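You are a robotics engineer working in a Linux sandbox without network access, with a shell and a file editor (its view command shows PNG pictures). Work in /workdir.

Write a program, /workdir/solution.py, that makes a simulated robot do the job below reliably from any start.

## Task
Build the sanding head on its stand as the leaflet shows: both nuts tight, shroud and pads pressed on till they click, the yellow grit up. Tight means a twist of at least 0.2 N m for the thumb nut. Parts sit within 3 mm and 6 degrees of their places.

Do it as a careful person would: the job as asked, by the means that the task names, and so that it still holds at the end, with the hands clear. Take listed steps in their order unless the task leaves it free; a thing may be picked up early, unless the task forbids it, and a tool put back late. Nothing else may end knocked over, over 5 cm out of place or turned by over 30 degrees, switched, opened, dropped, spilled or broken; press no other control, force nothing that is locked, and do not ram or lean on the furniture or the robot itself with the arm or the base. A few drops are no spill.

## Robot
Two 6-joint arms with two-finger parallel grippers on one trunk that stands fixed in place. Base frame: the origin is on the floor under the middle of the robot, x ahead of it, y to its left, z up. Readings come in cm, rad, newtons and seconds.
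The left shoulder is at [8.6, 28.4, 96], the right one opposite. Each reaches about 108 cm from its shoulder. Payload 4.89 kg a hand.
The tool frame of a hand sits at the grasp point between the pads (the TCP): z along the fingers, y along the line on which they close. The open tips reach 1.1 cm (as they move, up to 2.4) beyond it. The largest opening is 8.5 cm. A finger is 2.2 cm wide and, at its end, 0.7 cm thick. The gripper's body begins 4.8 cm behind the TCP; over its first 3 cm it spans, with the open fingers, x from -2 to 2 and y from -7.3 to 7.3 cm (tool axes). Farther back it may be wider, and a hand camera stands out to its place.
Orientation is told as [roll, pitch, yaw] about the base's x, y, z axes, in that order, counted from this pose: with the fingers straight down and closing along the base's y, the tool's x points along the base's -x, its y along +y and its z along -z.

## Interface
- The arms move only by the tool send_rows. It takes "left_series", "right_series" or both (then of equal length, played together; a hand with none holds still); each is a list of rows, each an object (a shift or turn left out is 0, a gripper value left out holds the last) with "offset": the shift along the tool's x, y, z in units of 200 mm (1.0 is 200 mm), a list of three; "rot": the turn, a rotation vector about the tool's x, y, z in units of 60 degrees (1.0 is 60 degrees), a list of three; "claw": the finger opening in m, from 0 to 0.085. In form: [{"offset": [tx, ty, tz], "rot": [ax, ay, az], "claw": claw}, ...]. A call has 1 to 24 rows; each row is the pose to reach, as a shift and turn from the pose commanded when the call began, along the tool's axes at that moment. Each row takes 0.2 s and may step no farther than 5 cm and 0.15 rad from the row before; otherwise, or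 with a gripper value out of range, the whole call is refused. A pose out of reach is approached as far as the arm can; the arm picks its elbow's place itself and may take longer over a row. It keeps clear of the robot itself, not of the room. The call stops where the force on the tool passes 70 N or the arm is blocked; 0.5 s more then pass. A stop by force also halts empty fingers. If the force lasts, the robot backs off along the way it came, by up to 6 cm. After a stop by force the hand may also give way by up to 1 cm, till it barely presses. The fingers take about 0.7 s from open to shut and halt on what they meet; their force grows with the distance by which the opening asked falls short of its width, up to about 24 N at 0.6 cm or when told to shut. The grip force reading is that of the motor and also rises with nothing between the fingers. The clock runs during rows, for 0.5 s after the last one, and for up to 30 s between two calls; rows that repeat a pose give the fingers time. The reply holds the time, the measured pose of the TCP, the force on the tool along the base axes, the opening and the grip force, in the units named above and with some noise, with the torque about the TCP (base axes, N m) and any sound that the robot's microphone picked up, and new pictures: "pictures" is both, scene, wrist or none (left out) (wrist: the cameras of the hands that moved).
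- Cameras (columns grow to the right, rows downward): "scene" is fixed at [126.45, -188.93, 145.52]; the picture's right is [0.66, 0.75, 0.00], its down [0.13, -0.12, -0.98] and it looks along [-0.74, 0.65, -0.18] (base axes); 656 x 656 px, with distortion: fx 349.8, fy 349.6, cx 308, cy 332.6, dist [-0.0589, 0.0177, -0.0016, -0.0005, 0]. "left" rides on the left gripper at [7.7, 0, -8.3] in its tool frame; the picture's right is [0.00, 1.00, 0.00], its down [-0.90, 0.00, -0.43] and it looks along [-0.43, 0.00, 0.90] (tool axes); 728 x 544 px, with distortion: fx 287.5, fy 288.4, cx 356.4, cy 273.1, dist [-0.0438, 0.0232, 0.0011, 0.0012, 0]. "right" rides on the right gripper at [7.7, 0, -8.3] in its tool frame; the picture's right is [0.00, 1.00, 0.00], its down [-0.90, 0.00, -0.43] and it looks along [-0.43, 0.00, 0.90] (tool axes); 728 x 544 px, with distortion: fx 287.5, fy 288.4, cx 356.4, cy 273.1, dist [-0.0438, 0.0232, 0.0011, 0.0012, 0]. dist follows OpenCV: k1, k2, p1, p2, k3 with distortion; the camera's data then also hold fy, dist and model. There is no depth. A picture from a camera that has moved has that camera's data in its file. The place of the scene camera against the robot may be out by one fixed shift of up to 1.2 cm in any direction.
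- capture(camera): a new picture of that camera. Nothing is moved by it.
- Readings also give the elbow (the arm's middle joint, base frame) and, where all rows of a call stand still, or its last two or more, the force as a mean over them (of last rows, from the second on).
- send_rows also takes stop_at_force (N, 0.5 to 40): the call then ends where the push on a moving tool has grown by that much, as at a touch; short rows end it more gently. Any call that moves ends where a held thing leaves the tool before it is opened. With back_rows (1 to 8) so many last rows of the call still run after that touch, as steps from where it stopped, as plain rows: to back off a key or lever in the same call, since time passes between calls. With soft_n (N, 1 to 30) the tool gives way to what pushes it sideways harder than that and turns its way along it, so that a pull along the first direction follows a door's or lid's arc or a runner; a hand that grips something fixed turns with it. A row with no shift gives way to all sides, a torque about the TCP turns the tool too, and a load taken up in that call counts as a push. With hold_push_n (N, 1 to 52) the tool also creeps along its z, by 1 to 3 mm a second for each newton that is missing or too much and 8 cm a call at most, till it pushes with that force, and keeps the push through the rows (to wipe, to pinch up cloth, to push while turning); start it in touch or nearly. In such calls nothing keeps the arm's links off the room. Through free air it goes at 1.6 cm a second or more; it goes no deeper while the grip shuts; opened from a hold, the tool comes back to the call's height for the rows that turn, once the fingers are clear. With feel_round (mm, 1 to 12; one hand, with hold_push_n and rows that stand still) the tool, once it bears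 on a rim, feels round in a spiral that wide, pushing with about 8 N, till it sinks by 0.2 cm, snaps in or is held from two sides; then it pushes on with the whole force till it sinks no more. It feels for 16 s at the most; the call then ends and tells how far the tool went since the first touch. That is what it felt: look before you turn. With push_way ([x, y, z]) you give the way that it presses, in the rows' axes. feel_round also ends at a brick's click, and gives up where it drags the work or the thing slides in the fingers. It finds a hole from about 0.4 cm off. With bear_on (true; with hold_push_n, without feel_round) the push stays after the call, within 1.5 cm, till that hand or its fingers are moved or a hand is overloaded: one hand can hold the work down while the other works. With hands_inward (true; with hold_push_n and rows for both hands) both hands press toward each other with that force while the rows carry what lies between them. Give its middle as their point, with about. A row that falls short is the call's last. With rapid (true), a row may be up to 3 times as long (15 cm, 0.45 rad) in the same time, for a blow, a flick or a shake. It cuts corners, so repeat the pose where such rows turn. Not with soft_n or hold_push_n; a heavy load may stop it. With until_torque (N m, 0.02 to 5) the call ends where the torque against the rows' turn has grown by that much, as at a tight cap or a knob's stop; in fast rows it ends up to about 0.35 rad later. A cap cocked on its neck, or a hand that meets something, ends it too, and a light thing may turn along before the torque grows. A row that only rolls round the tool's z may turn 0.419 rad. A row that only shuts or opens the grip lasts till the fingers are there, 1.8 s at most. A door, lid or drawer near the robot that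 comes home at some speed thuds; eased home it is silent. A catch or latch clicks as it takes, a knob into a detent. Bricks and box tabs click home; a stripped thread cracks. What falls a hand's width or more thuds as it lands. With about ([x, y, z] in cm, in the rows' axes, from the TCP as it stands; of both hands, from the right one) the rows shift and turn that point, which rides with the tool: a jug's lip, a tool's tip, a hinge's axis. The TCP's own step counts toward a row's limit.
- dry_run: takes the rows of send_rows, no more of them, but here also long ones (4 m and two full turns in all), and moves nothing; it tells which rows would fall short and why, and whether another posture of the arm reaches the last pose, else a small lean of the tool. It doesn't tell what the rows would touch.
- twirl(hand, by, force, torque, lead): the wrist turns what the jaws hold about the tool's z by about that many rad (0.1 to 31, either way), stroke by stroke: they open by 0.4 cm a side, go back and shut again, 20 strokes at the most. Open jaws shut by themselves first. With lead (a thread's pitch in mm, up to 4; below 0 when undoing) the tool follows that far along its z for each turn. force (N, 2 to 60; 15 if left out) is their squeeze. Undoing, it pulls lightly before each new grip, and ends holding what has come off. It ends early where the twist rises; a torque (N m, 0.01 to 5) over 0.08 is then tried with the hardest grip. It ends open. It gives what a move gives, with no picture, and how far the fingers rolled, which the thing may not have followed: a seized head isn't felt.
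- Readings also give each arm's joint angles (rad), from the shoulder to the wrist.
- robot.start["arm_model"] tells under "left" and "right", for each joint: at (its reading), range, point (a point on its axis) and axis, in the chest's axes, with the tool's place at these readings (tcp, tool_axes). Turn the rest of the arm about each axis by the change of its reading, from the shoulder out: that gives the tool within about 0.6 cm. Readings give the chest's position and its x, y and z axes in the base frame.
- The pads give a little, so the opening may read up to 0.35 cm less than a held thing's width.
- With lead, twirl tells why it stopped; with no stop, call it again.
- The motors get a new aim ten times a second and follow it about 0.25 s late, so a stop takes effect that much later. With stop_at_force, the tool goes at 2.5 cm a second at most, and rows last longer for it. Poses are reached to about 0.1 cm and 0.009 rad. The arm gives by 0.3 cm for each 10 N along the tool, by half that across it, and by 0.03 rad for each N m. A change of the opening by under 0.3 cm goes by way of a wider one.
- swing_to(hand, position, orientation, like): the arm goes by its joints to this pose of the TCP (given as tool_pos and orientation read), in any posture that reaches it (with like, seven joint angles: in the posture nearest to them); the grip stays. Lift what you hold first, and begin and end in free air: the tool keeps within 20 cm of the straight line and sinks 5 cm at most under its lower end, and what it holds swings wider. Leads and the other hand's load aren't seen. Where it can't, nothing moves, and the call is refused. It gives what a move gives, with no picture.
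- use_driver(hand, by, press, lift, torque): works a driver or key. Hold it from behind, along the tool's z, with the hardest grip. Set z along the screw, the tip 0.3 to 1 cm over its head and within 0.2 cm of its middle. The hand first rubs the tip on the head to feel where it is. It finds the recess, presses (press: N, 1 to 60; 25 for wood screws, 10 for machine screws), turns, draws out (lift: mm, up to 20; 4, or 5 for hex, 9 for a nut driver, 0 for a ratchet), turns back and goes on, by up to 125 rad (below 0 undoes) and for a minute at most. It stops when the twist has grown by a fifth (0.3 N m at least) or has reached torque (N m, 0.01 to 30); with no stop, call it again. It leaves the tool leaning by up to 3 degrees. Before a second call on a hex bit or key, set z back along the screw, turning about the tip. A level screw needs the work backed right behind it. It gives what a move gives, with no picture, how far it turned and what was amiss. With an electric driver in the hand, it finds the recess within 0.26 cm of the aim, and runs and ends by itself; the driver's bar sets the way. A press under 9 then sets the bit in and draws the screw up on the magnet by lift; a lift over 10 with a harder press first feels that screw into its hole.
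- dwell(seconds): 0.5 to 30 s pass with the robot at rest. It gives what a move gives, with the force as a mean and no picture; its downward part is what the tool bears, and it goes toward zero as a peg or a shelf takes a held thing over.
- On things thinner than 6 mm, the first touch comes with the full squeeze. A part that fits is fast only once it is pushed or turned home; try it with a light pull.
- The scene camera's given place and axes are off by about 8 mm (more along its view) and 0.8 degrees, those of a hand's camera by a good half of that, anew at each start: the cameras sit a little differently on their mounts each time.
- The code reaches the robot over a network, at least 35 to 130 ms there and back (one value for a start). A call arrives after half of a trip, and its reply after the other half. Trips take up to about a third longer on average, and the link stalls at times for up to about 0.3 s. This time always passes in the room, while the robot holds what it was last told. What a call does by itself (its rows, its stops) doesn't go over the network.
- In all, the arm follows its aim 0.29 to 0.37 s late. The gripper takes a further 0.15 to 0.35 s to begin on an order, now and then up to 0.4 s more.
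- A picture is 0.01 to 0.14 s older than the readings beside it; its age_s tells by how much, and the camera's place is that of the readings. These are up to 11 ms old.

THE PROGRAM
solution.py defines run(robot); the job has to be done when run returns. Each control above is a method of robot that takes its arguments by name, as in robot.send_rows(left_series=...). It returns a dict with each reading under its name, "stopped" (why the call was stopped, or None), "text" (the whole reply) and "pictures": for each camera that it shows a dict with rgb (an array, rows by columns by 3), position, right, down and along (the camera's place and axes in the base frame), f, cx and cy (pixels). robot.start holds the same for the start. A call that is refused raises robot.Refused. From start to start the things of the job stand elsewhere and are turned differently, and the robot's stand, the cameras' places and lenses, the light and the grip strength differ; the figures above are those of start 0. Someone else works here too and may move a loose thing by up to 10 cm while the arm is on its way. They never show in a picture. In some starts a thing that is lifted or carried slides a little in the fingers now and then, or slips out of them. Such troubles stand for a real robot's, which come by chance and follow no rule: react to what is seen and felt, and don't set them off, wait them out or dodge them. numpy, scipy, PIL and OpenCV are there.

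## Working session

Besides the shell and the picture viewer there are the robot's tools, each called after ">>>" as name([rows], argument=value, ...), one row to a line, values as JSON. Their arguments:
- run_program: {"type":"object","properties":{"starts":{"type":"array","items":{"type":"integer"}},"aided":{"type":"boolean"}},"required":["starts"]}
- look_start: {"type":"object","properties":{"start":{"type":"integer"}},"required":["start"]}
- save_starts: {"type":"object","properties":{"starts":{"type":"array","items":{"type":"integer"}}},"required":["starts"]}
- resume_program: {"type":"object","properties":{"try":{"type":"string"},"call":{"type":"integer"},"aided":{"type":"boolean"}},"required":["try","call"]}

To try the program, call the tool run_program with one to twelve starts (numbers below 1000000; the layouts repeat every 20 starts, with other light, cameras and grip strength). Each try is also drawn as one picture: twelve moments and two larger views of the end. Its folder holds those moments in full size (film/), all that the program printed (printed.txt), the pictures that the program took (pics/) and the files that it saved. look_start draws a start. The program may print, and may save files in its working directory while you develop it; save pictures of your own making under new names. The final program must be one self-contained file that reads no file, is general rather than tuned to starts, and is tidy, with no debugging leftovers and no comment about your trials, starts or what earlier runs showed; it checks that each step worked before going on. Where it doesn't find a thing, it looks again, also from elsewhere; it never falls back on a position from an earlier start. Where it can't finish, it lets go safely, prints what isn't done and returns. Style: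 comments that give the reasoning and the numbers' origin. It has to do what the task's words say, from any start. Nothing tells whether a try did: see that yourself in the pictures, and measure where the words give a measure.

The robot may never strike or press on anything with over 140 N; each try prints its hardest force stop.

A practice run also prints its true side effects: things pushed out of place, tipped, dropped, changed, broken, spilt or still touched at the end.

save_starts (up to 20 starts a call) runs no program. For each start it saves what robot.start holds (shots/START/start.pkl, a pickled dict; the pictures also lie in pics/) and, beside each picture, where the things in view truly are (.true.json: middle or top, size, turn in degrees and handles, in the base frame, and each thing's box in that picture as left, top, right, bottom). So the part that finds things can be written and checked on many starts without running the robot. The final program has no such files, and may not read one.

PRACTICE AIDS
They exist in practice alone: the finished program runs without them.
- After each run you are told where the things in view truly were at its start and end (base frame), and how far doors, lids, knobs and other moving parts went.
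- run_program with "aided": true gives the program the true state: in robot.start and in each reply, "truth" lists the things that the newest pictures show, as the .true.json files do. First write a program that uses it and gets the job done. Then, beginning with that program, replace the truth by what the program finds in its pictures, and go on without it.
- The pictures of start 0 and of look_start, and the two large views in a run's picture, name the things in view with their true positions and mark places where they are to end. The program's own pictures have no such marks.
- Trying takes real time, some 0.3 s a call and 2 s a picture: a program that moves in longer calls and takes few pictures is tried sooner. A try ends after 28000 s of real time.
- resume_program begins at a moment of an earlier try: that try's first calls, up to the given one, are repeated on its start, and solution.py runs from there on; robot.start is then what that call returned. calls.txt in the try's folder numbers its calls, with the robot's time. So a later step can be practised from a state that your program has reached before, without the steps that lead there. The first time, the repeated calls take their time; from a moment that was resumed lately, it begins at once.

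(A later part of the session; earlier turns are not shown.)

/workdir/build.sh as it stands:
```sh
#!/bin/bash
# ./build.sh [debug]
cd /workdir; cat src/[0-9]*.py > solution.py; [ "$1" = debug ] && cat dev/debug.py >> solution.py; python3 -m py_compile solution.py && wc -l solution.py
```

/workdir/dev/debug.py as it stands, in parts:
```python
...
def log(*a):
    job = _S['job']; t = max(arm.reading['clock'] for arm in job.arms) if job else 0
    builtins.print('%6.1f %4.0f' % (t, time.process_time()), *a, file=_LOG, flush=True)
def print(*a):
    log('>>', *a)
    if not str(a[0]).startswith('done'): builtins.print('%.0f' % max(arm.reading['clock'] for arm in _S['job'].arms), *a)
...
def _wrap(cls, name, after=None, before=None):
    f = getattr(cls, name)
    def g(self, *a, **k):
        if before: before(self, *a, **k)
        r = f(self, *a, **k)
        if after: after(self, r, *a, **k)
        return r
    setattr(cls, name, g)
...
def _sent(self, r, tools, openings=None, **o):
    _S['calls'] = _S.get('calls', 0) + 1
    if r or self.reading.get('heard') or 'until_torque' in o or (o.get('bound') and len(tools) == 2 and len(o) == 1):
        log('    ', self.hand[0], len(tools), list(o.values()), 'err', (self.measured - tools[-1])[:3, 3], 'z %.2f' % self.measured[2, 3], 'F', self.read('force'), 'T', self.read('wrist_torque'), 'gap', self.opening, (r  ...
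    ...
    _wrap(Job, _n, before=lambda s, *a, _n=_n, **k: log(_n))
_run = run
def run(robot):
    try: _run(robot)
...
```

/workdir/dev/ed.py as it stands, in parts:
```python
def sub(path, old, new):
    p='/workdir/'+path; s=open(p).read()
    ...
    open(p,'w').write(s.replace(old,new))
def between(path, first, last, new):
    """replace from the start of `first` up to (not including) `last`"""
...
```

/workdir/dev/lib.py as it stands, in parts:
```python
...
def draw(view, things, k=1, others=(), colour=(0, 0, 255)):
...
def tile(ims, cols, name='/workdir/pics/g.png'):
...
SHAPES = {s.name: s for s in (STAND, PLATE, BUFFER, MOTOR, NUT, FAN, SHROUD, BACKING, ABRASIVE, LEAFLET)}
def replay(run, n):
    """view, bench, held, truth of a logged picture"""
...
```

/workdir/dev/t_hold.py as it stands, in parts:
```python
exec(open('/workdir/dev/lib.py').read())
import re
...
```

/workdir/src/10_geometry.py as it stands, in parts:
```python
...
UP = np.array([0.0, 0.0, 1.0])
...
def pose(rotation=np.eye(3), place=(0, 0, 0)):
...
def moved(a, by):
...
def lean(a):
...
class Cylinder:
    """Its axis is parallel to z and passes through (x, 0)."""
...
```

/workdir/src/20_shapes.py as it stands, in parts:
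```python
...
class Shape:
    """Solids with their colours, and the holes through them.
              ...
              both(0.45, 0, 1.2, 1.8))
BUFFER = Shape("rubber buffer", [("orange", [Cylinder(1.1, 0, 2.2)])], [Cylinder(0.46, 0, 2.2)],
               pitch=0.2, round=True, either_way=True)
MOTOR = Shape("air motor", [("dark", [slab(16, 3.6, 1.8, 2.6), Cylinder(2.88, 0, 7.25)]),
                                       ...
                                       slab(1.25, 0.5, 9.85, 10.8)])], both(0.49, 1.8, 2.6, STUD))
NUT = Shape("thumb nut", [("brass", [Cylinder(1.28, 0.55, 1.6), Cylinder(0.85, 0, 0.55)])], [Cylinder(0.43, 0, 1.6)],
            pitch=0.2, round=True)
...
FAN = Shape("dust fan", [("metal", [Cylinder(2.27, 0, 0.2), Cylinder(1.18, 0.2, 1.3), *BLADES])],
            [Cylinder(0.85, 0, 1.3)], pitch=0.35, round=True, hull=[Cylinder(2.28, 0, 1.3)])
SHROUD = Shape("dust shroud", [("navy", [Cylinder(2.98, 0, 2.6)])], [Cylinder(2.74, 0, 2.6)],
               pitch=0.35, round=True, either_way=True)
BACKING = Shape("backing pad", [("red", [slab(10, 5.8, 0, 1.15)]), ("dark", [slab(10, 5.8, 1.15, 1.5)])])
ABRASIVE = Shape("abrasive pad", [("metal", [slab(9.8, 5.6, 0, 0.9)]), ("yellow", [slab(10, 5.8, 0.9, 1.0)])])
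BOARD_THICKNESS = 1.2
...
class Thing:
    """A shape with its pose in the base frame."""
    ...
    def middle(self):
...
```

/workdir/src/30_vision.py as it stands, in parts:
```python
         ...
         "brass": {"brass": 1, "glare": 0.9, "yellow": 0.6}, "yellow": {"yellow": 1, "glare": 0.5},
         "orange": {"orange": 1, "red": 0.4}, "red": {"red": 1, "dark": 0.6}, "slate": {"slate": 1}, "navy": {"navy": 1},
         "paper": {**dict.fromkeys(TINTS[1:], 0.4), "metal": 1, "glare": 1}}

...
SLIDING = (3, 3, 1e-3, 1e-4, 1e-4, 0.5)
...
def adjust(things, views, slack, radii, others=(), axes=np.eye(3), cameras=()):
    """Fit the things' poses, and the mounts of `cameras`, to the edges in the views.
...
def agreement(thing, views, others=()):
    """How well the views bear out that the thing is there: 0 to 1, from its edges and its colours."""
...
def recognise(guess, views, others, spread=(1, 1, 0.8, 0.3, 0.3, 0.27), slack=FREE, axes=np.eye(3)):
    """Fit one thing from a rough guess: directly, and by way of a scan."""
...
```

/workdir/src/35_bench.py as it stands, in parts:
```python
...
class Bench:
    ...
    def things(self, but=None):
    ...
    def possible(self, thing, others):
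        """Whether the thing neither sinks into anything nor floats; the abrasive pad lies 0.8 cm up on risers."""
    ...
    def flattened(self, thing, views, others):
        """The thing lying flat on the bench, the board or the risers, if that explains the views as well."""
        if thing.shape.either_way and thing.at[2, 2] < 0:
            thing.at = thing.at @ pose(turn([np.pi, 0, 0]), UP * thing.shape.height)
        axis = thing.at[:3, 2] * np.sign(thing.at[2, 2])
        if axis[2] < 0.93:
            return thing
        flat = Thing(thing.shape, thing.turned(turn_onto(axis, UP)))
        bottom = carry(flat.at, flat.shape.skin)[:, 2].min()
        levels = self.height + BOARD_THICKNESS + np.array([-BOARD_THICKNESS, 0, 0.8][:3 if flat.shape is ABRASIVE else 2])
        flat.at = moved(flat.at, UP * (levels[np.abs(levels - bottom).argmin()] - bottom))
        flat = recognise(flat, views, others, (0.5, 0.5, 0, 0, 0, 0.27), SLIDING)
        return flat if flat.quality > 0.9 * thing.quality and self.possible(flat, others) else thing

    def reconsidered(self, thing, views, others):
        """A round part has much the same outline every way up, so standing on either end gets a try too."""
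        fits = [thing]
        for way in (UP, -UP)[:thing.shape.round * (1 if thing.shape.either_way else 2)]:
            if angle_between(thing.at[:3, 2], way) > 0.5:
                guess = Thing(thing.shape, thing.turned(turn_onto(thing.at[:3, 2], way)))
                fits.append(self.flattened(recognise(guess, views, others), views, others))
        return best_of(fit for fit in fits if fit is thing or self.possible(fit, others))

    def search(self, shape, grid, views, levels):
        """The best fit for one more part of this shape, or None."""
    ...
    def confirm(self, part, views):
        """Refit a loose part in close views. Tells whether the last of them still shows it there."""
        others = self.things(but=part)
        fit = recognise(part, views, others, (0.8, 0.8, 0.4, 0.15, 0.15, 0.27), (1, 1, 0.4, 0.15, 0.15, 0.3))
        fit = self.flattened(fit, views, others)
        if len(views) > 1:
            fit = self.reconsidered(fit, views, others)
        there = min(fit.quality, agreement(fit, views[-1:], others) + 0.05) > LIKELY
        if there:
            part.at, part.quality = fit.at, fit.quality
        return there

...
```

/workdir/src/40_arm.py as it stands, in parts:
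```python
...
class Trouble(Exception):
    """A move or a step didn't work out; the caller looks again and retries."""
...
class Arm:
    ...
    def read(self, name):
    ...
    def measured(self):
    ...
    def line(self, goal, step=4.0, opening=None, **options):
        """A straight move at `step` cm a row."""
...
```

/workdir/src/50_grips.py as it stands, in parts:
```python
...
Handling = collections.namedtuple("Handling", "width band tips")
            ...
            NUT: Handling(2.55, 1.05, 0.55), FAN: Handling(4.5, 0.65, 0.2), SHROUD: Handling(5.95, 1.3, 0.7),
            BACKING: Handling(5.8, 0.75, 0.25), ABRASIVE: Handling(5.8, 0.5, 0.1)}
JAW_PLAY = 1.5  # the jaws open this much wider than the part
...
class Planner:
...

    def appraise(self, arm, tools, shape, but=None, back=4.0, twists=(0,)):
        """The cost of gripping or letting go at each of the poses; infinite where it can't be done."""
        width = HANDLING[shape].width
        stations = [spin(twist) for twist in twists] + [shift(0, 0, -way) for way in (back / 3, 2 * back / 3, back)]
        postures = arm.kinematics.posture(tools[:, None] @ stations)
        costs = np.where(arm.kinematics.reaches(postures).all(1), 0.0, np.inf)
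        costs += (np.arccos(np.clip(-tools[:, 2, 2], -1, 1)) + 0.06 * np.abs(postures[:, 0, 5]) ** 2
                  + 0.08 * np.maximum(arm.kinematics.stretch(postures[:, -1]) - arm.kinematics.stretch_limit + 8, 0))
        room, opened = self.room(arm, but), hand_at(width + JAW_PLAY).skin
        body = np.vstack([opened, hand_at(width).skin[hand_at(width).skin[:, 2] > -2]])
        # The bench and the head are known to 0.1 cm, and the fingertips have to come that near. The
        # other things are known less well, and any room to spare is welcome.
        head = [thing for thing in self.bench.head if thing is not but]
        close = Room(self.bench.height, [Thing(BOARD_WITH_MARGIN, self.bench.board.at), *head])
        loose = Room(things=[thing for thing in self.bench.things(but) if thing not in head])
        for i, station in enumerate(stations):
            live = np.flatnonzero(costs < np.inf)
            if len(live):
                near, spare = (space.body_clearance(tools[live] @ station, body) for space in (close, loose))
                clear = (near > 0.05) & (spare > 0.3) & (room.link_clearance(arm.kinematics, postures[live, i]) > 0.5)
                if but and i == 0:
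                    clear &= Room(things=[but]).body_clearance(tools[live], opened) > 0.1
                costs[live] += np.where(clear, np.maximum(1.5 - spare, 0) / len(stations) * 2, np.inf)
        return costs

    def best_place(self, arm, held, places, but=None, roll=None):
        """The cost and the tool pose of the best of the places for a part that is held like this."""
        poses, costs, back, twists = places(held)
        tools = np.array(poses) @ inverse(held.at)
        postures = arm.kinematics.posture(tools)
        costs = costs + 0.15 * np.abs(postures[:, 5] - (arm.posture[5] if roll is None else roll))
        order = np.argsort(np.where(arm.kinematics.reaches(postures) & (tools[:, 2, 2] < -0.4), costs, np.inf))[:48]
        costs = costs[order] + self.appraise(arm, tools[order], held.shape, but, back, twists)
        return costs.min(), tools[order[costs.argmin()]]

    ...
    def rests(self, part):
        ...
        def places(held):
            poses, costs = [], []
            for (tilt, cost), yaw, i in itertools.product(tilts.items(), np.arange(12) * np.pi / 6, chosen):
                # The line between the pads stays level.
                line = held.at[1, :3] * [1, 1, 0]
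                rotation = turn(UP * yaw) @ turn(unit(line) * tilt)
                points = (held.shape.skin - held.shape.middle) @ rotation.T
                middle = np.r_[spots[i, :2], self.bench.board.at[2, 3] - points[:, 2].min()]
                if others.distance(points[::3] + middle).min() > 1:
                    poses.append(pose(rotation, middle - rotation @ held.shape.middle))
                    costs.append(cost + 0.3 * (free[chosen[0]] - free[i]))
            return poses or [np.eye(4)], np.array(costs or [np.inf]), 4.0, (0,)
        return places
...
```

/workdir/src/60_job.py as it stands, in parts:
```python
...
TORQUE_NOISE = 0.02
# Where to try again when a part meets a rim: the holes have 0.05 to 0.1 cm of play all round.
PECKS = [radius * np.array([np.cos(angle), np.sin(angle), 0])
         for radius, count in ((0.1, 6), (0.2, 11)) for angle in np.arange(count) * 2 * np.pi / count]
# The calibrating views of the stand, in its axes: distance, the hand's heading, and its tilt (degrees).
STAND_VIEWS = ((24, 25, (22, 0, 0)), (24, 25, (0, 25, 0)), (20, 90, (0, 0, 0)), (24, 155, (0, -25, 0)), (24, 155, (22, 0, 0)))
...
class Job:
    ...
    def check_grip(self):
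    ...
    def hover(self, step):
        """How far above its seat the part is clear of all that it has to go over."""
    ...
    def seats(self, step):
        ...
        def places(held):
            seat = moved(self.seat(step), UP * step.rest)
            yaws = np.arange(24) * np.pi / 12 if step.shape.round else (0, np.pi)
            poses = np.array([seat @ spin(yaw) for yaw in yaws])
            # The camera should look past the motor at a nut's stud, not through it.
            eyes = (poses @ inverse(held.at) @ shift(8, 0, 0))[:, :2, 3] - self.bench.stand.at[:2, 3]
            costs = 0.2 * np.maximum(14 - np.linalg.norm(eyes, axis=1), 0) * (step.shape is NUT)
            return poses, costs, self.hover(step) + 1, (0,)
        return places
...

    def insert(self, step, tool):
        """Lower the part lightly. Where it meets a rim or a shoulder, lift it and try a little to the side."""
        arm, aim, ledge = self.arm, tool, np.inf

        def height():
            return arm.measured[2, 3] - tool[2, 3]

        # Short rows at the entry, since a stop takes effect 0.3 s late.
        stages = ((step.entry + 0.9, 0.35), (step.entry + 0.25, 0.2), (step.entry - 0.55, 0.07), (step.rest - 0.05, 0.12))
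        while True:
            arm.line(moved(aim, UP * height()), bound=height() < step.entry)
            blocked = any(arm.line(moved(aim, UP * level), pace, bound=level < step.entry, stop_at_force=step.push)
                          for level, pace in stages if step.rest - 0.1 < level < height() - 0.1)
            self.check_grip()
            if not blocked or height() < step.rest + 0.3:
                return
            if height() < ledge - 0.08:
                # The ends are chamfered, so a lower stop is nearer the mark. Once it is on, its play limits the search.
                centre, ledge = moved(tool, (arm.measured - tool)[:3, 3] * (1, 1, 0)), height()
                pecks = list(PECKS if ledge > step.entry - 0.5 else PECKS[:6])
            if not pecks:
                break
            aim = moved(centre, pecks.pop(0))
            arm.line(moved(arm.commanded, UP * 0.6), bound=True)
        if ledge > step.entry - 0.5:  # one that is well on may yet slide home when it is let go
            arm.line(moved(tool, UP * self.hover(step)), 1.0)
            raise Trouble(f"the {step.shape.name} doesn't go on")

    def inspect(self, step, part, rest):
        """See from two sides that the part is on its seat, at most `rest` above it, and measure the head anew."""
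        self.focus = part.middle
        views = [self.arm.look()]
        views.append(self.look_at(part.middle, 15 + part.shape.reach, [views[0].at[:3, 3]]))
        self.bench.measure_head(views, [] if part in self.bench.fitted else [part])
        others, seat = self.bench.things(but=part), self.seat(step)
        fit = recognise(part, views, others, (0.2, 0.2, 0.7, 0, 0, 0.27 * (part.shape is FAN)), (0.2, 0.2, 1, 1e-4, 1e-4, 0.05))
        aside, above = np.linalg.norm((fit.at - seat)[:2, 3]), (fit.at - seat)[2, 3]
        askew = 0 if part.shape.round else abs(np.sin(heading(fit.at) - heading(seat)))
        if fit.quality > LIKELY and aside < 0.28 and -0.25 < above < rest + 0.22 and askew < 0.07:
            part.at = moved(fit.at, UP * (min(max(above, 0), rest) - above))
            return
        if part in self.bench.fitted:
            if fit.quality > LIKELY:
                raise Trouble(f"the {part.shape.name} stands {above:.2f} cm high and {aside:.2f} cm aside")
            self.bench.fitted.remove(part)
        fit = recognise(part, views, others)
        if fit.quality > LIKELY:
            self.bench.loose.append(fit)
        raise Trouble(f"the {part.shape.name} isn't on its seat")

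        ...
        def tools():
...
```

View /workdir/pics/g.png

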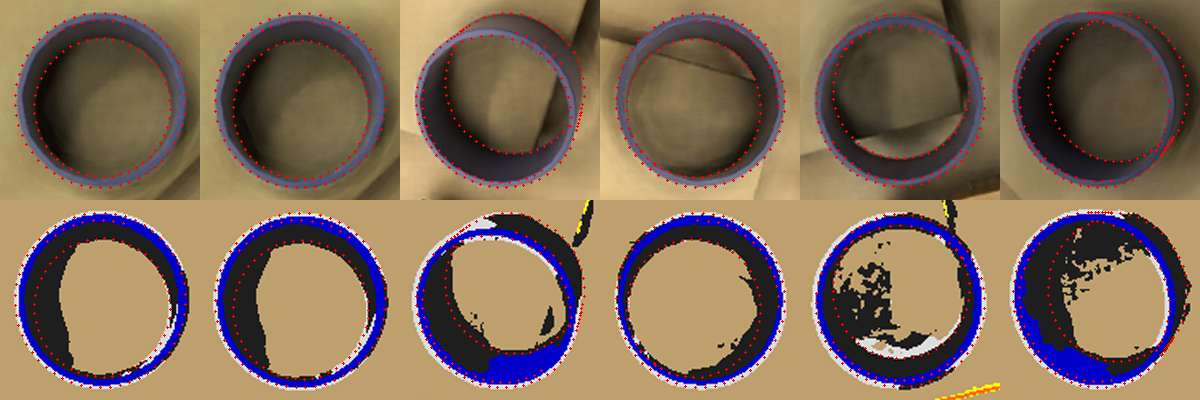

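```bash
cd /workdir && tail -32 runs/014_start12/log.txt | cut -c1-200 | head -16; grep -A25 "nut twisted to 0.29" runs/014_start12/log.txt | cut -c1-170; echo; grep -A14 "left the tool thud" runs/014_start2/log.txt | cut -c1-170;  grep -A16 "nut twisted to 0.31" runs/014_start2/log.txt | cut -c1-170; grep -B3 -A12 " 191.2" runs/014_start12/log.txt | cut -c1-170
```

```text
 881.0   71   head True [95] stand [ 0.09 -0.04 -0.01] | plate [ 0.03 -0.02 -0.06] | motor [ 0.07 -0.04 -0.01] | g pad [ 0.06 -0.06  0.04]
 881.0   71 >> trouble: the abrasive pad can't be fitted as it is held
 881.0   71 recover
 881.0   71 lift
 883.4   71 set_down
 883.4   71 >> trouble: there is no room to set the abrasive pad down
 883.4   71 recover
 883.4   71 lift
 885.5   71 set_down
 885.5   71 >> trouble: there is no room to set the abrasive pad down
 885.5   71 recover
 885.5   71 lift
 887.6   71 set_down
 887.6   71 >> trouble: there is no room to set the abrasive pad down
 887.6   71 recover
 887.6   71 lift
 473.1   52 >> nut twisted to 0.29 N m
 473.1   52 >> done: fit and tighten the thumb nut
 473.1   52 take
 473.1   52   grip thumb nut straight ('left', 'lean 1 yaw 135')
 475.6   53   confirm thumb nut True 0.75 [51] ERR [ 0.08  0.04 -0.73] tilt 2.2/0 yaw 171.0/51.0
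 475.6   53   grip thumb nut straight None
 475.6   53 take
 475.6   53   grip thumb nut pitched None
 475.6   53 >> trouble: no hand can get at the thumb nut
 475.6   53 recover
 475.6   53 take_stock
 483.3   56   stock 3 missing []
 483.3   56 take
 483.3   56   grip thumb nut straight ('left', 'lean 0 yaw 120')
 487.4   56   confirm thumb nut True 0.74 [55] ERR [-0.04 -0.1  -0.01] tilt 0.0/0 yaw -7.0/51.0
 487.4   56   grip thumb nut straight ('left', 'lean 0 yaw 135')
 489.3   57   confirm thumb nut True 0.65 [55, 56] ERR [-0.03 -0.09 -0.01] tilt 0.0/0 yaw -26.6/51.0
 489.3   57   grip thumb nut straight ('left', 'lean 0 yaw 135')
 496.8   57   hold 57 thumb nut False q 0.65 mid [ 0.06 -0.09  2.13] axis [-1.65 -0.17] free [-0.11  0.01  0.16] [-1.43 -0.27] ERR [-0.08 -0.14 -0.02] tilt 1.6/1 yaw -26.
 496.8   57 lift
 499.0   57 line_up
 501.1   57   hold 58 thumb nut True q 0.62 mid [ 0.05 -0.09  2.13] axis [-2.01 -0.27] free [-0.12  0.01  0.16] [-0.85 -0.42] ERR [-0.03 -0.1  -0.05] tilt 0.7/2 yaw -16.6
 501.1   57   head True [58] stand [ 0.01 -0.04 -0.01] | plate [-0.   -0.01 -0.06] | motor [-0.03 -0.04 -0.01]
 501.1   57 insert
 506.5   57      l 12 [True, 4] err [-0.01 -0.03  0.59] z 87.86 F [-1.   1.  -0.3] T [ 0.01  0.01 -0.04] gap 2.62 STOP 5 (left hand): force 
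 511.1   57      l 12 [True, 4] err [-0.07  0.06  0.6 ] z 87.87 F [0.3 0.  0.4] T [ 0.03  0.05 -0.01] gap 2.62 STOP 5 (left hand): force 

 476.1   50 >> nut twisted to 0.31 N m
 476.1   50 >> done: fit and tighten the thumb nut
 476.1   50 take
 476.1   50   grip thumb nut straight None
 476.1   50 take
 476.1   51   grip thumb nut pitched ('right', 'lean 3 yaw 120')
 479.3   51   confirm thumb nut True 0.75 [53] ERR [-0.13  0.01 -0.43] tilt 4.6/0 yaw -40.2/120.0
 479.3   52   grip thumb nut pitched ('right', 'lean 5 yaw 150')
 482.5   53   confirm thumb nut True 0.64 [53, 54] ERR [-0.04 -0.03 -0.05] tilt 0.0/0 yaw -54.4/120.0
 482.5   54   grip thumb nut pitched ('right', 'lean 0 yaw 165')
 491.2   54 lift
 493.1   54 set_down
 503.0   54      r 18 [4] err [ 0.01 -0.01  0.96] z 77.75 F [ 0.6 -0.3 -0.4] T [0.01 0.01 0.01] gap 2.52 STOP 11 (right hand): force 
 507.1   54   confirm thumb nut True 0.76 [55] ERR [ 0.06 -0.06 -0.41] tilt 6.1/0 yaw -27.3/152.0
 507.1   54 take
 507.1   54   grip thumb nut straight ('right', 'lean 6 yaw 165')
 509.5   55   confirm thumb nut True 0.76 [56] ERR [-0.11  0.05 -0.43] tilt 0.7/0 yaw -28.4/152.0
 171.8   42   grip rubber buffer pitched ('left', 'lean 10 yaw -135')
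 179.8   42 lift
 181.7   42 set_down
 191.2   42      l 18 [4] err [0.05 0.1  0.96] z 77.84 F [ 0.1  0.9 -0.1] T [ 0.04 -0.01 -0.01] gap 2.2 STOP 11 (left hand): force 
 195.1   43   confirm rubber buffer True 0.68 [29] ERR [-0.01 -0.08 -0.01] tilt 0.0/0 yaw -155.5/150.0
 195.1   43 take
 195.1   43   grip rubber buffer straight ('left', 'lean 0 yaw -150')
 197.5   43   confirm rubber buffer True 0.71 [30] ERR [-0.03 -0.09 -0.01] tilt 0.0/0 yaw 165.5/150.0
 197.5   43   grip rubber buffer straight ('left', 'lean 0 yaw -165')
 199.4   44   confirm rubber buffer True 0.79 [30, 31] ERR [-0.05 -0.09 -0.01] tilt 0.0/0 yaw 171.3/150.0
 199.4   44   grip rubber buffer straight ('left', 'lean 0 yaw -165')
 206.9   44   hold 32 rubber buffer False q 0.66 mid [-0.17 -0.06  1.99] axis [ 0.21 -0.01] free [-0.14  0.01  0.2 ] [-0.86  0.11] ERR [ 0.01 -0.03 -0.  ] tilt 0.5/0 yaw 
 206.9   44 lift
 209.1   44 line_up
 211.4   44   hold 33 rubber buffer True q 0.62 mid [-0.18 -0.06  1.99] axis [0.32 0.05] free [-0.16  0.01  0.24] [-0.9   0.16] ERR [-0.02 -0.04 -0.03] tilt 0.2/1 yaw 165
 211.4   44   head True [33] stand [ 0.02 -0.01 -0.01] | plate [-0.03  0.   -0.06]
```

```bash
cd /workdir && grep -B12 -A16 "didn't arrive" runs/014_start2/log.txt | cut -c1-190; cat > /tmp/t.py <<'EOF'
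exec(open('/workdir/dev/lib.py').read())
ims=[]
for n in (86,88,89,90):
    v,B,h,tr=replay('014_start2',n); print([t for t in tr if t['name']=='backing pad'],[(p.middle,np.degrees(lean(p.at))) for p in B.loose if p.shape is BACKING])
    ims.append(draw(v,B.things()))
tile(ims,2)
EOF
python3 /tmp/t.py
```

```text
 830.1   67   inspected dust shroud [ 0.05 -0.05  0.  ] ERR [-0.05 -0.06 -0.05] tilt 0.0/0 yaw -61.9/158.0
 830.1   67 >> done: fit and press the dust shroud
 830.1   67 take
 830.1   67   grip backing pad straight ('right', 'lean 0 yaw 131')
 832.7   67   confirm backing pad True 0.76 [84] ERR [-0.02 -0.04  0.  ] tilt 0.0/0 yaw 131.2/-49.0
 832.7   68   grip backing pad straight ('right', 'lean 0 yaw 131')
 835.5   68   confirm backing pad True 0.80 [84, 85] ERR [-0.03 -0.03  0.  ] tilt 0.0/0 yaw 131.2/-49.0
 835.5   68   grip backing pad straight ('right', 'lean 0 yaw 131')
 843.6   68   hold 86 backing pad False q 0.70 mid [0.04 0.03 1.44] axis [-0.7   0.12] free [-0.04 -0.04  0.1 ] [ 0.2  -0.18] ERR [-0.01  0.01 -0.09] tilt 0.9/0 yaw 130.8/-49.0
 843.6   68 lift
 845.8   68 line_up
 847.9   68      r 10 [] err [8.96 6.88 6.31] z 101.35 F [ 1.7  1.4 -2.5] T [-0.06  0.1  -0.02] gap 0.01 STOP 8 (right hand): the held thing left the tool 
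 847.9   68 >> trouble: the right hand didn't arrive: stopped in row 8 (right hand): the held thing left the tool; the commanded pose is now the measured one
 847.9   68 recover
 847.9   68 take_stock
 854.5   71   stock 3 missing []
 854.5   71 take
 854.5   71   grip backing pad straight None
 854.5   71 take
 854.5   71   grip backing pad pitched None
 854.5   71 >> trouble: no hand can get at the backing pad
 854.5   71 recover
 854.5   71 take_stock
 863.0   76   stock 3 missing []
 863.0   76 take
 863.0   76   grip backing pad straight None
 863.0   76 take
 863.0   76   grip backing pad pitched None
 863.0   76 >> trouble: no hand can get at the backing pad
[{'name': 'backing pad', 'centre': [75.0, 1.6, 76.0], 'size': [10.0, 5.8, 1.5], 'yaw': -49.0, 'tilt': 0, 'foot_top_z': [75.2, 76.7]}] []
[{'name': 'backing pad', 'centre': [80.4, 6.2, 76.6], 'size': [10.0, 5.8, 1.5], 'yaw': -42.0, 'tilt': 133, 'foot_top_z': [74.0, 79.3]}] []
[{'name': 'backing pad', 'centre': [80.4, 6.2, 76.6], 'size': [10.0, 5.8, 1.5], 'yaw': -42.0, 'tilt': 133, 'foot_top_z': [74.0, 79.3]}] []
[{'name': 'backing pad', 'centre': [80.4, 6.2, 76.6], 'size': [10.0, 5.8, 1.5], 'yaw': -42.0, 'tilt': 133, 'foot_top_z': [74.0, 79.3]}] []
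```

View /workdir/pics/g.png

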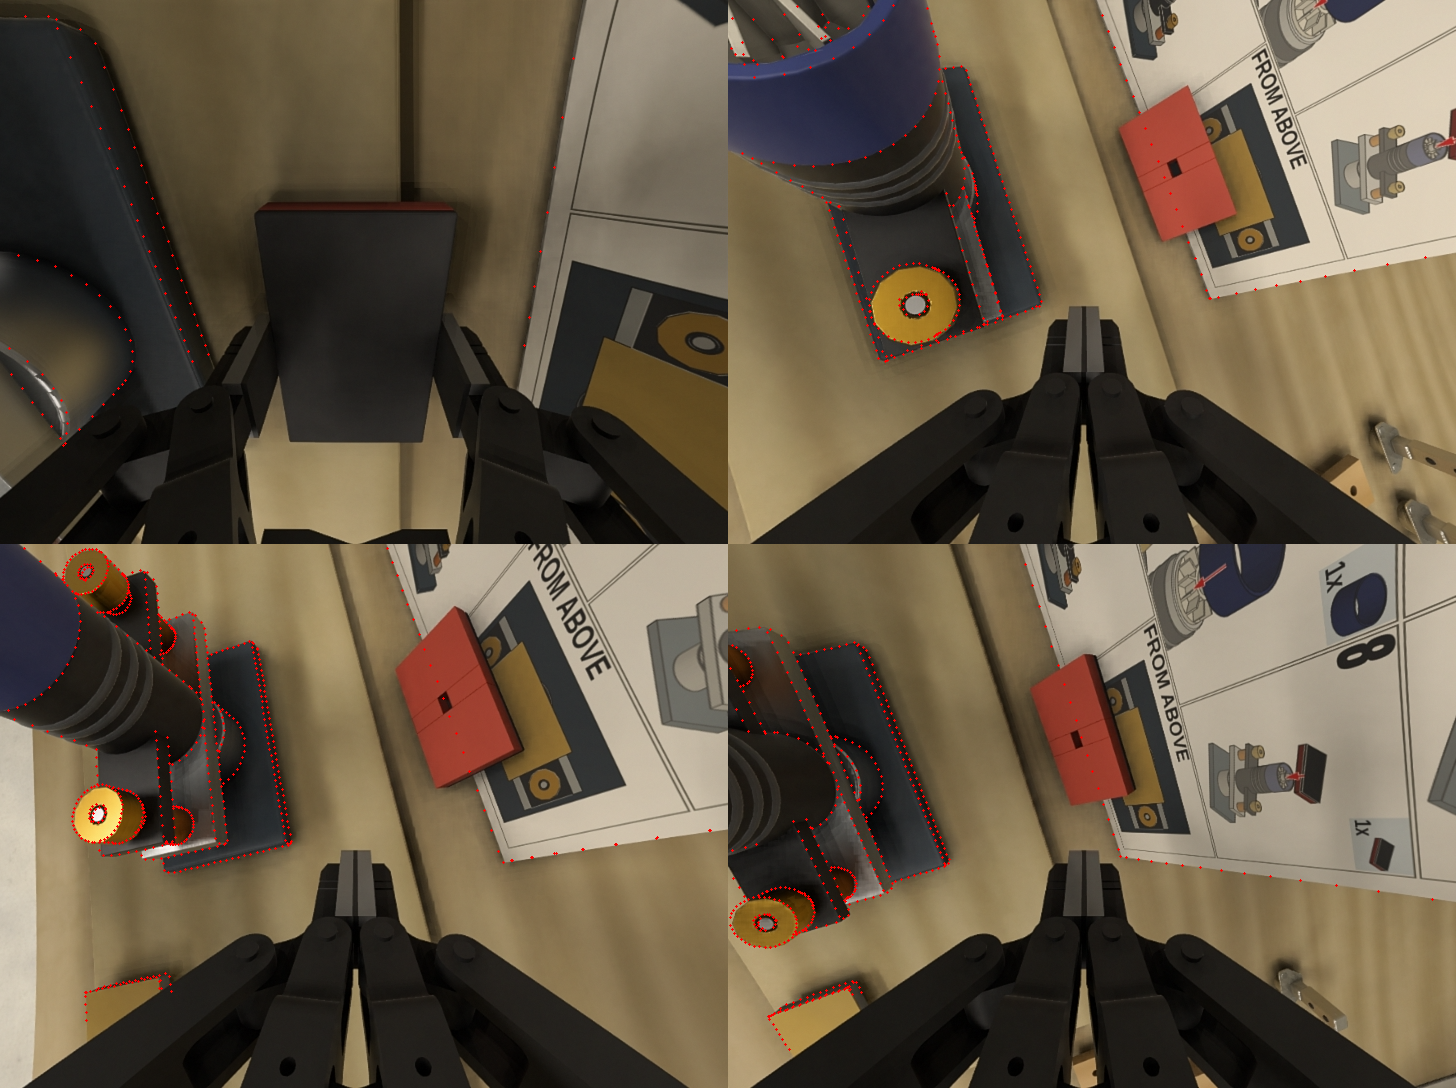

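```bash
cd /workdir && cat > /tmp/t.py <<'EOF'
# calibrate round shapes against the true heights
exec(open('/workdir/dev/lib.py').read())
import re
data={NUT:[],BUFFER:[],SHROUD:[],FAN:[]}
for run in ('014_start0','014_start6','014_start12','014_start2'):
    for l in open(f'/workdir/runs/{run}/log.txt'):
        m=re.search(r'confirm (thumb nut|rubber buffer|dust shroud|dust fan) True \S+ \[(\d+), (\d+)\].*tilt \S+/0 ',l)
        if m:
            R=[replay(run,int(n)) for n in m.groups()[1:]]; s=SHAPES[m[1]]; B=R[1][1]
            T=[t for t in R[1][3] if t['name']==m[1]]
            p,t=min(((p,t) for p in B.loose if p.shape is s for t in T),key=lambda x:np.linalg.norm(x[0].middle-x[1]['centre'])+.02*np.linalg.norm(x[0].middle-R[1][0].tool[:3,3]))
            data[s].append(([r[0] for r in R],pose(np.eye(3),np.r_[p.middle[:2],t['foot_top_z'][0]]),B.things(but=p)))
pickle.dump({s.name:[(V,at,[(o.shape.name,o.at) for o in O]) for V,at,O in d] for s,d in data.items()},open('/tmp/cal.pkl','wb'))
def test(s,d,tag):
    dz=[];dz1=[];q=[]
    for V,at,O in d:
        f,=adjust([Thing(s,at)],V,(1,1,1,1e-4,1e-4,1e-4),(4,3,2,2,2),O); dz.append(f.at[2,3]-at[2,3]); q.append(agreement(f,V,O))
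        f,=adjust([Thing(s,at)],V[1:],(1,1,1,1e-4,1e-4,1e-4),(4,3,2,2,2),O); dz1.append(f.at[2,3]-at[2,3])
    print(tag,len(d),'two %.2f+-%.2f one %.2f+-%.2f q %.2f'%(np.mean(dz),np.std(dz),np.mean(dz1),np.std(dz1),np.mean(q)))
for r,b,h in itertools.product((1.28,1.26,1.24),(0,.05,.1),(.43,.41)):
    test(Shape("thumb nut", [("brass", [Cylinder(r, 0.55, 1.6), Cylinder(0.85, 0, 0.55)])], [Cylinder(h, 0, 1.6)],pitch=0.2, round=True,bevel=b),data[NUT],('nut',r,b,h))
for r,b in itertools.product((1.1,1.08),(0,.05,.1)):
    test(Shape("b", [("orange", [Cylinder(r, 0, 2.2)])], [Cylinder(0.46, 0, 2.2)],pitch=0.2, round=True,bevel=b),data[BUFFER],('buf',r,b))
for r,b,h in itertools.product((2.98,2.95),(0,.05),(2.74,2.7)):
    test(Shape("s", [("navy", [Cylinder(r, 0, 2.6)])], [Cylinder(h, 0, 2.6)],pitch=0.35, round=True,bevel=b),data[SHROUD],('shr',r,b,h))
test(FAN,data[FAN],'fan')
EOF
python3 /tmp/t.py
```

```text
('nut', 1.28, 0, 0.43) 9 two -0.11+-0.04 one -0.35+-0.09 q 0.67
('nut', 1.28, 0, 0.41) 9 two -0.12+-0.05 one -0.33+-0.09 q 0.66
('nut', 1.28, 0.05, 0.43) 9 two -0.06+-0.03 one -0.24+-0.12 q 0.68
('nut', 1.28, 0.05, 0.41) 9 two -0.07+-0.04 one -0.23+-0.13 q 0.68
('nut', 1.28, 0.1, 0.43) 9 two -0.02+-0.07 one -0.12+-0.14 q 0.68
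('nut', 1.28, 0.1, 0.41) 9 two -0.02+-0.07 one -0.11+-0.14 q 0.69
('nut', 1.26, 0, 0.43) 9 two -0.06+-0.03 one -0.16+-0.08 q 0.71
('nut', 1.26, 0, 0.41) 9 two -0.07+-0.03 one -0.14+-0.08 q 0.70
('nut', 1.26, 0.05, 0.43) 9 two -0.01+-0.05 one -0.05+-0.11 q 0.70
('nut', 1.26, 0.05, 0.41) 9 two -0.02+-0.05 one -0.03+-0.11 q 0.70
('nut', 1.26, 0.1, 0.43) 9 two 0.03+-0.09 one 0.07+-0.13 q 0.69
('nut', 1.26, 0.1, 0.41) 9 two 0.03+-0.09 one 0.08+-0.12 q 0.70
('nut', 1.24, 0, 0.43) 9 two -0.01+-0.04 one 0.02+-0.09 q 0.70
('nut', 1.24, 0, 0.41) 9 two -0.01+-0.04 one 0.04+-0.08 q 0.69
('nut', 1.24, 0.05, 0.43) 9 two 0.04+-0.08 one 0.14+-0.10 q 0.69
('nut', 1.24, 0.05, 0.41) 9 two 0.03+-0.08 one 0.15+-0.10 q 0.69
('nut', 1.24, 0.1, 0.43) 9 two 0.09+-0.12 one 0.25+-0.11 q 0.68
('nut', 1.24, 0.1, 0.41) 9 two 0.08+-0.12 one 0.28+-0.11 q 0.67
('buf', 1.1, 0) 9 two -0.08+-0.03 one -0.27+-0.04 q 0.79
('buf', 1.1, 0.05) 9 two -0.06+-0.02 one -0.14+-0.04 q 0.81
('buf', 1.1, 0.1) 9 two -0.04+-0.02 one -0.02+-0.03 q 0.81
('buf', 1.08, 0) 9 two -0.05+-0.02 one -0.06+-0.04 q 0.81
('buf', 1.08, 0.05) 9 two -0.03+-0.02 one 0.07+-0.03 q 0.81
('buf', 1.08, 0.1) 9 two 0.01+-0.03 one 0.19+-0.03 q 0.79
('shr', 2.98, 0, 2.74) 3 two -0.08+-0.01 one -0.10+-0.02 q 0.48
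('shr', 2.98, 0, 2.7) 3 two -0.06+-0.01 one -0.07+-0.01 q 0.43
('shr', 2.98, 0.05, 2.74) 3 two -0.05+-0.01 one -0.07+-0.03 q 0.49
('shr', 2.98, 0.05, 2.7) 3 two -0.02+-0.02 one -0.02+-0.02 q 0.46
('shr', 2.95, 0, 2.74) 3 two -0.02+-0.01 one -0.01+-0.03 q 0.50
('shr', 2.95, 0, 2.7) 3 two 0.01+-0.03 one 0.04+-0.02 q 0.46
('shr', 2.95, 0.05, 2.74) 3 two 0.01+-0.02 one 0.02+-0.03 q 0.49
('shr', 2.95, 0.05, 2.7) 3 two 0.04+-0.03 one 0.07+-0.03 q 0.48
fan 4 two 0.00+-0.01 one -0.07+-0.08 q 0.58
```

```bash
cd /workdir && cat > /tmp/e.py <<'EOF'
exec(open('/workdir/dev/ed.py').read())
sub(S,'Cylinder(1.28, 0.55, 1.6)','Cylinder(1.245, 0.55, 1.6)')
sub(S,'[Cylinder(1.1, 0, 2.2)])], [Cylinder(0.46, 0, 2.2)],\n               pitch=0.2,','[Cylinder(1.09, 0, 2.2)])], [Cylinder(0.46, 0, 2.2)],\n               pitch=0.2, bevel=0.06,')
sub(S,'Cylinder(2.98, 0, 2.6)','Cylinder(2.95, 0, 2.6)')
sub(V,'"navy": {"navy": 1},\n         "paper"','\n         "navy": {"navy": 1, "dark": 0.5}, "paper"')
sub(V,'"slate": {"slate": 1}, \n','"slate": {"slate": 1},\n')
between(B,'        levels = self.height + BOARD_THICKNESS + np.array(','    def reconsidered','''        levels = self.height + BOARD_THICKNESS + np.array([-BOARD_THICKNESS, 0, 0.8][:3 if flat.shape is ABRASIVE else 2])
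        for level in levels[np.argsort(np.abs(levels - bottom))[:2]]:
            guess = Thing(flat.shape, moved(flat.at, UP * (level - bottom)))
            if abs(level - bottom) < 1 and self.possible(guess, others):
                fit = recognise(guess, views, others, (0.5, 0.5, 0, 0, 0, 0.27), SLIDING)
                if fit.quality > 0.9 * thing.quality and self.possible(fit, others):
                    return fit
        return thing

''')
between(B,'        fit = recognise(part, views, others, (0.8, 0.8, 0.4','        there =','''        if len(views) == 1:  # one view tells height and lean poorly
            fit = recognise(part, views, others, (0.8, 0.8, 0, 0, 0, 0.27), SLIDING)
        else:
            fit = recognise(part, views, others, (0.8, 0.8, 0.4, 0.15, 0.15, 0.27), (1, 1, 0.4, 0.15, 0.15, 0.3))
            fit = self.reconsidered(self.flattened(fit, views, others), views, others)
''')
sub(G,'ABRASIVE: Handling(5.8, 0.5, 0.1)','ABRASIVE: Handling(5.8, 0.5, 0.2)')
sub(G,'''    def appraise(self, arm, tools, shape, but=None, back=4.0, twists=(0,)):''','''    def appraise(self, arm, tools, shape, but=None, back=4.0, twists=(0,), least=0.05):''')
sub(G,'clear = (near > 0.05) &','clear = (near > least) &')
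sub(G,'''        costs = costs[order] + self.appraise(arm, tools[order], held.shape, but, back, twists)''',
'''        # A part already in hand may sit a little deeper than planned; the stop by force takes care of that.
        costs = costs[order] + self.appraise(arm, tools[order], held.shape, but, back, least=-0.25 if held is arm.held else 0.05)''')
sub(G,'poses, costs, back, twists = places(held)','poses, costs, back = places(held)')
sub(G,'np.array(costs or [np.inf]), 4.0, (0,)','np.array(costs or [np.inf]), 4.0')
sub(J,'return poses, costs, self.hover(step) + 1, (0,)','return poses, costs, self.hover(step) + 1')
between(J,'# Where to try again when a part meets a rim','# The calibrating views','''# Where a part may have to go, from where it was seen to belong. With the holes' play and the ends'
# chamfers, it goes on from within about 0.09 cm.
OFFSETS = np.array([(x, y, 0) for x in range(-20, 21) for y in range(-20, 21)]) * 0.02
CAPTURE = 0.09
''')
between(J,'    def insert(self, step, tool):','    def inspect(','''    def insert(self, step, tool):
        """Lower the part lightly. Where it meets a rim or a shoulder, lift it and try the next likeliest spot."""
        arm, aim, ledge = self.arm, tool, np.inf

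        def height():
            return arm.measured[2, 3] - tool[2, 3]

        def nearness(spot, radius):
            return np.exp(-0.5 * (np.linalg.norm(OFFSETS - spot, axis=1) / radius) ** 2)

        # Short rows at the entry, since a stop takes effect 0.3 s late.
        stages = ((step.entry + 0.9, 0.35), (step.entry + 0.25, 0.2), (step.entry - 0.55, 0.07), (step.rest - 0.05, 0.12))
        chances = nearness(0, 0.08) + 0.1 * nearness(0, 0.2)
        for _ in range(24):
            arm.line(moved(aim, UP * height()), bound=height() < step.entry)
            blocked = any(arm.line(moved(aim, UP * level), pace, bound=level < step.entry, stop_at_force=step.push)
                          for level, pace in stages if step.rest - 0.1 < level < height() - 0.1)
            self.check_grip()
            if not blocked or height() < step.rest + 0.3:
                return
            spot = (arm.measured - tool)[:3, 3] * (1, 1, 0)
            if height() < min(ledge - 0.1, step.entry - 0.1):  # it has gone further than before, so this is near the mark
                chances = nearness(spot, CAPTURE)
            ledge = min(ledge, height())
            chances *= 1 - 0.85 * nearness(spot, 0.7 * CAPTURE)
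            aim = moved(tool, OFFSETS[chances.argmax()])
            arm.line(moved(arm.commanded, UP * 0.6), bound=True)
        if ledge > step.entry - 0.5:  # one that is well on may yet slide home when it is let go
            arm.line(moved(tool, UP * self.hover(step)), 1.0)
            raise Trouble(f"the {step.shape.name} doesn't go on")

''')
sub('dev/debug.py',"    if r or self.reading.get('heard')","    if _S.get('ins') or r or self.reading.get('heard')")
sub('dev/debug.py',"_run = run\n","""_wrap(Job, 'insert', lambda s, r, *a: _S.update(ins=0), lambda s, *a: _S.update(ins=1))
_wrap(Job, 'recover', before=lambda s, *a: _S.update(ins=0))
_run = run
""")
EOF
python3 /tmp/e.py && ./build.sh debug && cat dev/t_parts.py par.sh 2>/dev/null; cat dev/par.sh
```

```text
1969 solution.py
__name__='x'; exec(open('/workdir/dev/t_cal.py').read())
ims=[]; sel=[int(a) for a in sys.argv[1:]]
def short(s): return s.name.split()[-1][:3] if 'pad' not in s.name else s.name[:3]
for d in DS:
    if sel and int(d.split('start')[-1]) not in sel: continue
    n,cams,V0,V=dataset(d); at,cor=load(f'/tmp/w/cal{n}.pkl'); t0=time.time()
    for h in HANDS: cams[h].correction=cor[h]
    V=V+V0; TR=truth_of(n); B=Bench(Thing(STAND,at)); B.locate_leaflet(V); leaf=B.leaflet
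    o='%d leaf%.0f %s '%(n,100*leaf.quality,[np.r_[carry(leaf.at@inverse(LEAFLET_LEAN),[0,9.4,0])[:2]-t['centre'][:2],np.degrees(heading(leaf.at))-t['yaw']].round(1).tolist() for t in TR if t['name']=='leaflet'])
    B.take_stock(V)
    for f in B.loose:
        shape=f.shape; t=min([t for t in TR if t['name']==shape.name],key=lambda t:np.linalg.norm(f.middle-t['centre']))
        tl=np.degrees(lean(f.at)); tl=min(tl,180-tl) if shape.either_way else tl; e=np.linalg.norm(f.middle-t['centre'])
        bad=e>.3 or abs(tl-t['tilt'])>6
        o+='%s%.0f%s '%(short(shape),100*f.quality,' BAD e%.1f t%.0f/%d'%(e,tl,t['tilt']) if bad else '')
        if bad or f.quality<.45: ims+=[crop(v,f,200,B.things()) for v in (best_views(f,V,B.things(f))+V)[:2]]
    print(o,'MISSING'*bool(B.missing()),*[short(s) for s in B.missing()],'%.0fs'%(time.time()-t0),flush=True); pickle.dump([(f.shape.name,f.at) for f in B.loose],open(f'/tmp/w/parts{n}.pkl','wb'))
if ims: tile(ims,6,'/workdir/pics/g%s.png'%(sel[0] if sel else ''))
export OMP_NUM_THREADS=1 OPENBLAS_NUM_THREADS=1; python3 $1 0 1 2 3 4 8 9 > /tmp/w/a.txt 2>&1 & python3 $1 10 14 15 16 17 18 19 > /tmp/w/b.txt 2>&1; wait; cat /tmp/w/a.txt /tmp/w/b.txt
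```

```bash
cd /workdir && sed -i 's/B.locate_leaflet(V); leaf/B.leaflet=B.locate_leaflet(V); leaf/' dev/t_parts.py && ls /tmp/w/cal*.pkl | wc -l && bash dev/par.sh dev/t_parts.py
```

```text
14
0 leaf75 [[-0.2, -0.1, -0.5]] abr79 shr73 buf82 buf79 nut60 nut66 mot65 pla60 bac88 fan73   40s
1 leaf68 [[-0.2, -0.2, -0.2]] abr82 shr68 buf78 buf82 nut53 nut66 mot56 pla64 bac80 fan63   37s
2 leaf75 [[-0.2, -0.1, -0.2]] abr87 shr74 buf83 buf78 nut69 nut74 mot70 pla72 bac89 fan55   36s
3 leaf76 [[-0.2, -0.2, 0.3]] abr81 shr65 buf76 buf61 nut75 nut70 mot69 pla63 bac79 fan66   33s
4 leaf76 [[-0.1, -0.1, 0.1]] abr85 shr77 buf76 buf83 nut59 nut61 mot74 pla66 bac87 fan72   36s
8 leaf71 [[-0.0, -0.0, -0.0]] abr82 shr78 buf83 buf76 nut59 nut52 mot70 pla49 bac81 fan62   38s
9 leaf64 [[-0.2, -0.1, -0.3]] abr83 shr70 buf61 buf71 nut57 nut55 mot70 pla69 bac82 fan68   37s
10 leaf75 [[-0.2, -0.3, -0.2]] abr86 shr60 buf76 BAD e0.4 t0/0 buf66 BAD e0.3 t0/0 nut65 nut68 mot59 pla59 bac78 fan66 BAD e0.4 t0/0   38s
14 leaf69 [[-0.2, -0.1, -0.1]] abr81 shr63 buf82 buf76 nut58 nut50 mot70 pla65 bac85 fan67   40s
15 leaf75 [[-0.2, -0.1, -0.3]] abr80 shr78 buf81 buf81 nut74 nut66 mot67 pla65 bac85 fan79   37s
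16 leaf75 [[-0.1, -0.2, -0.3]] abr75 shr73 buf70 buf80 nut75 nut50 mot63 pla70 bac85 fan63   32s
17 leaf70 [[-0.1, -0.1, 0.2]] abr77 shr76 buf76 buf68 nut61 nut58 mot49 pla64 bac81 fan74   36s
18 leaf72 [[-0.1, -0.1, -0.5]] abr89 shr69 buf79 buf79 nut63 nut53 mot58 pla66 bac84 fan60   43s
19 leaf73 [] abr86 shr66 buf85 buf80 nut71 nut69 mot66 pla79 bac77 fan57 BAD e0.3 t1/0   35s
```

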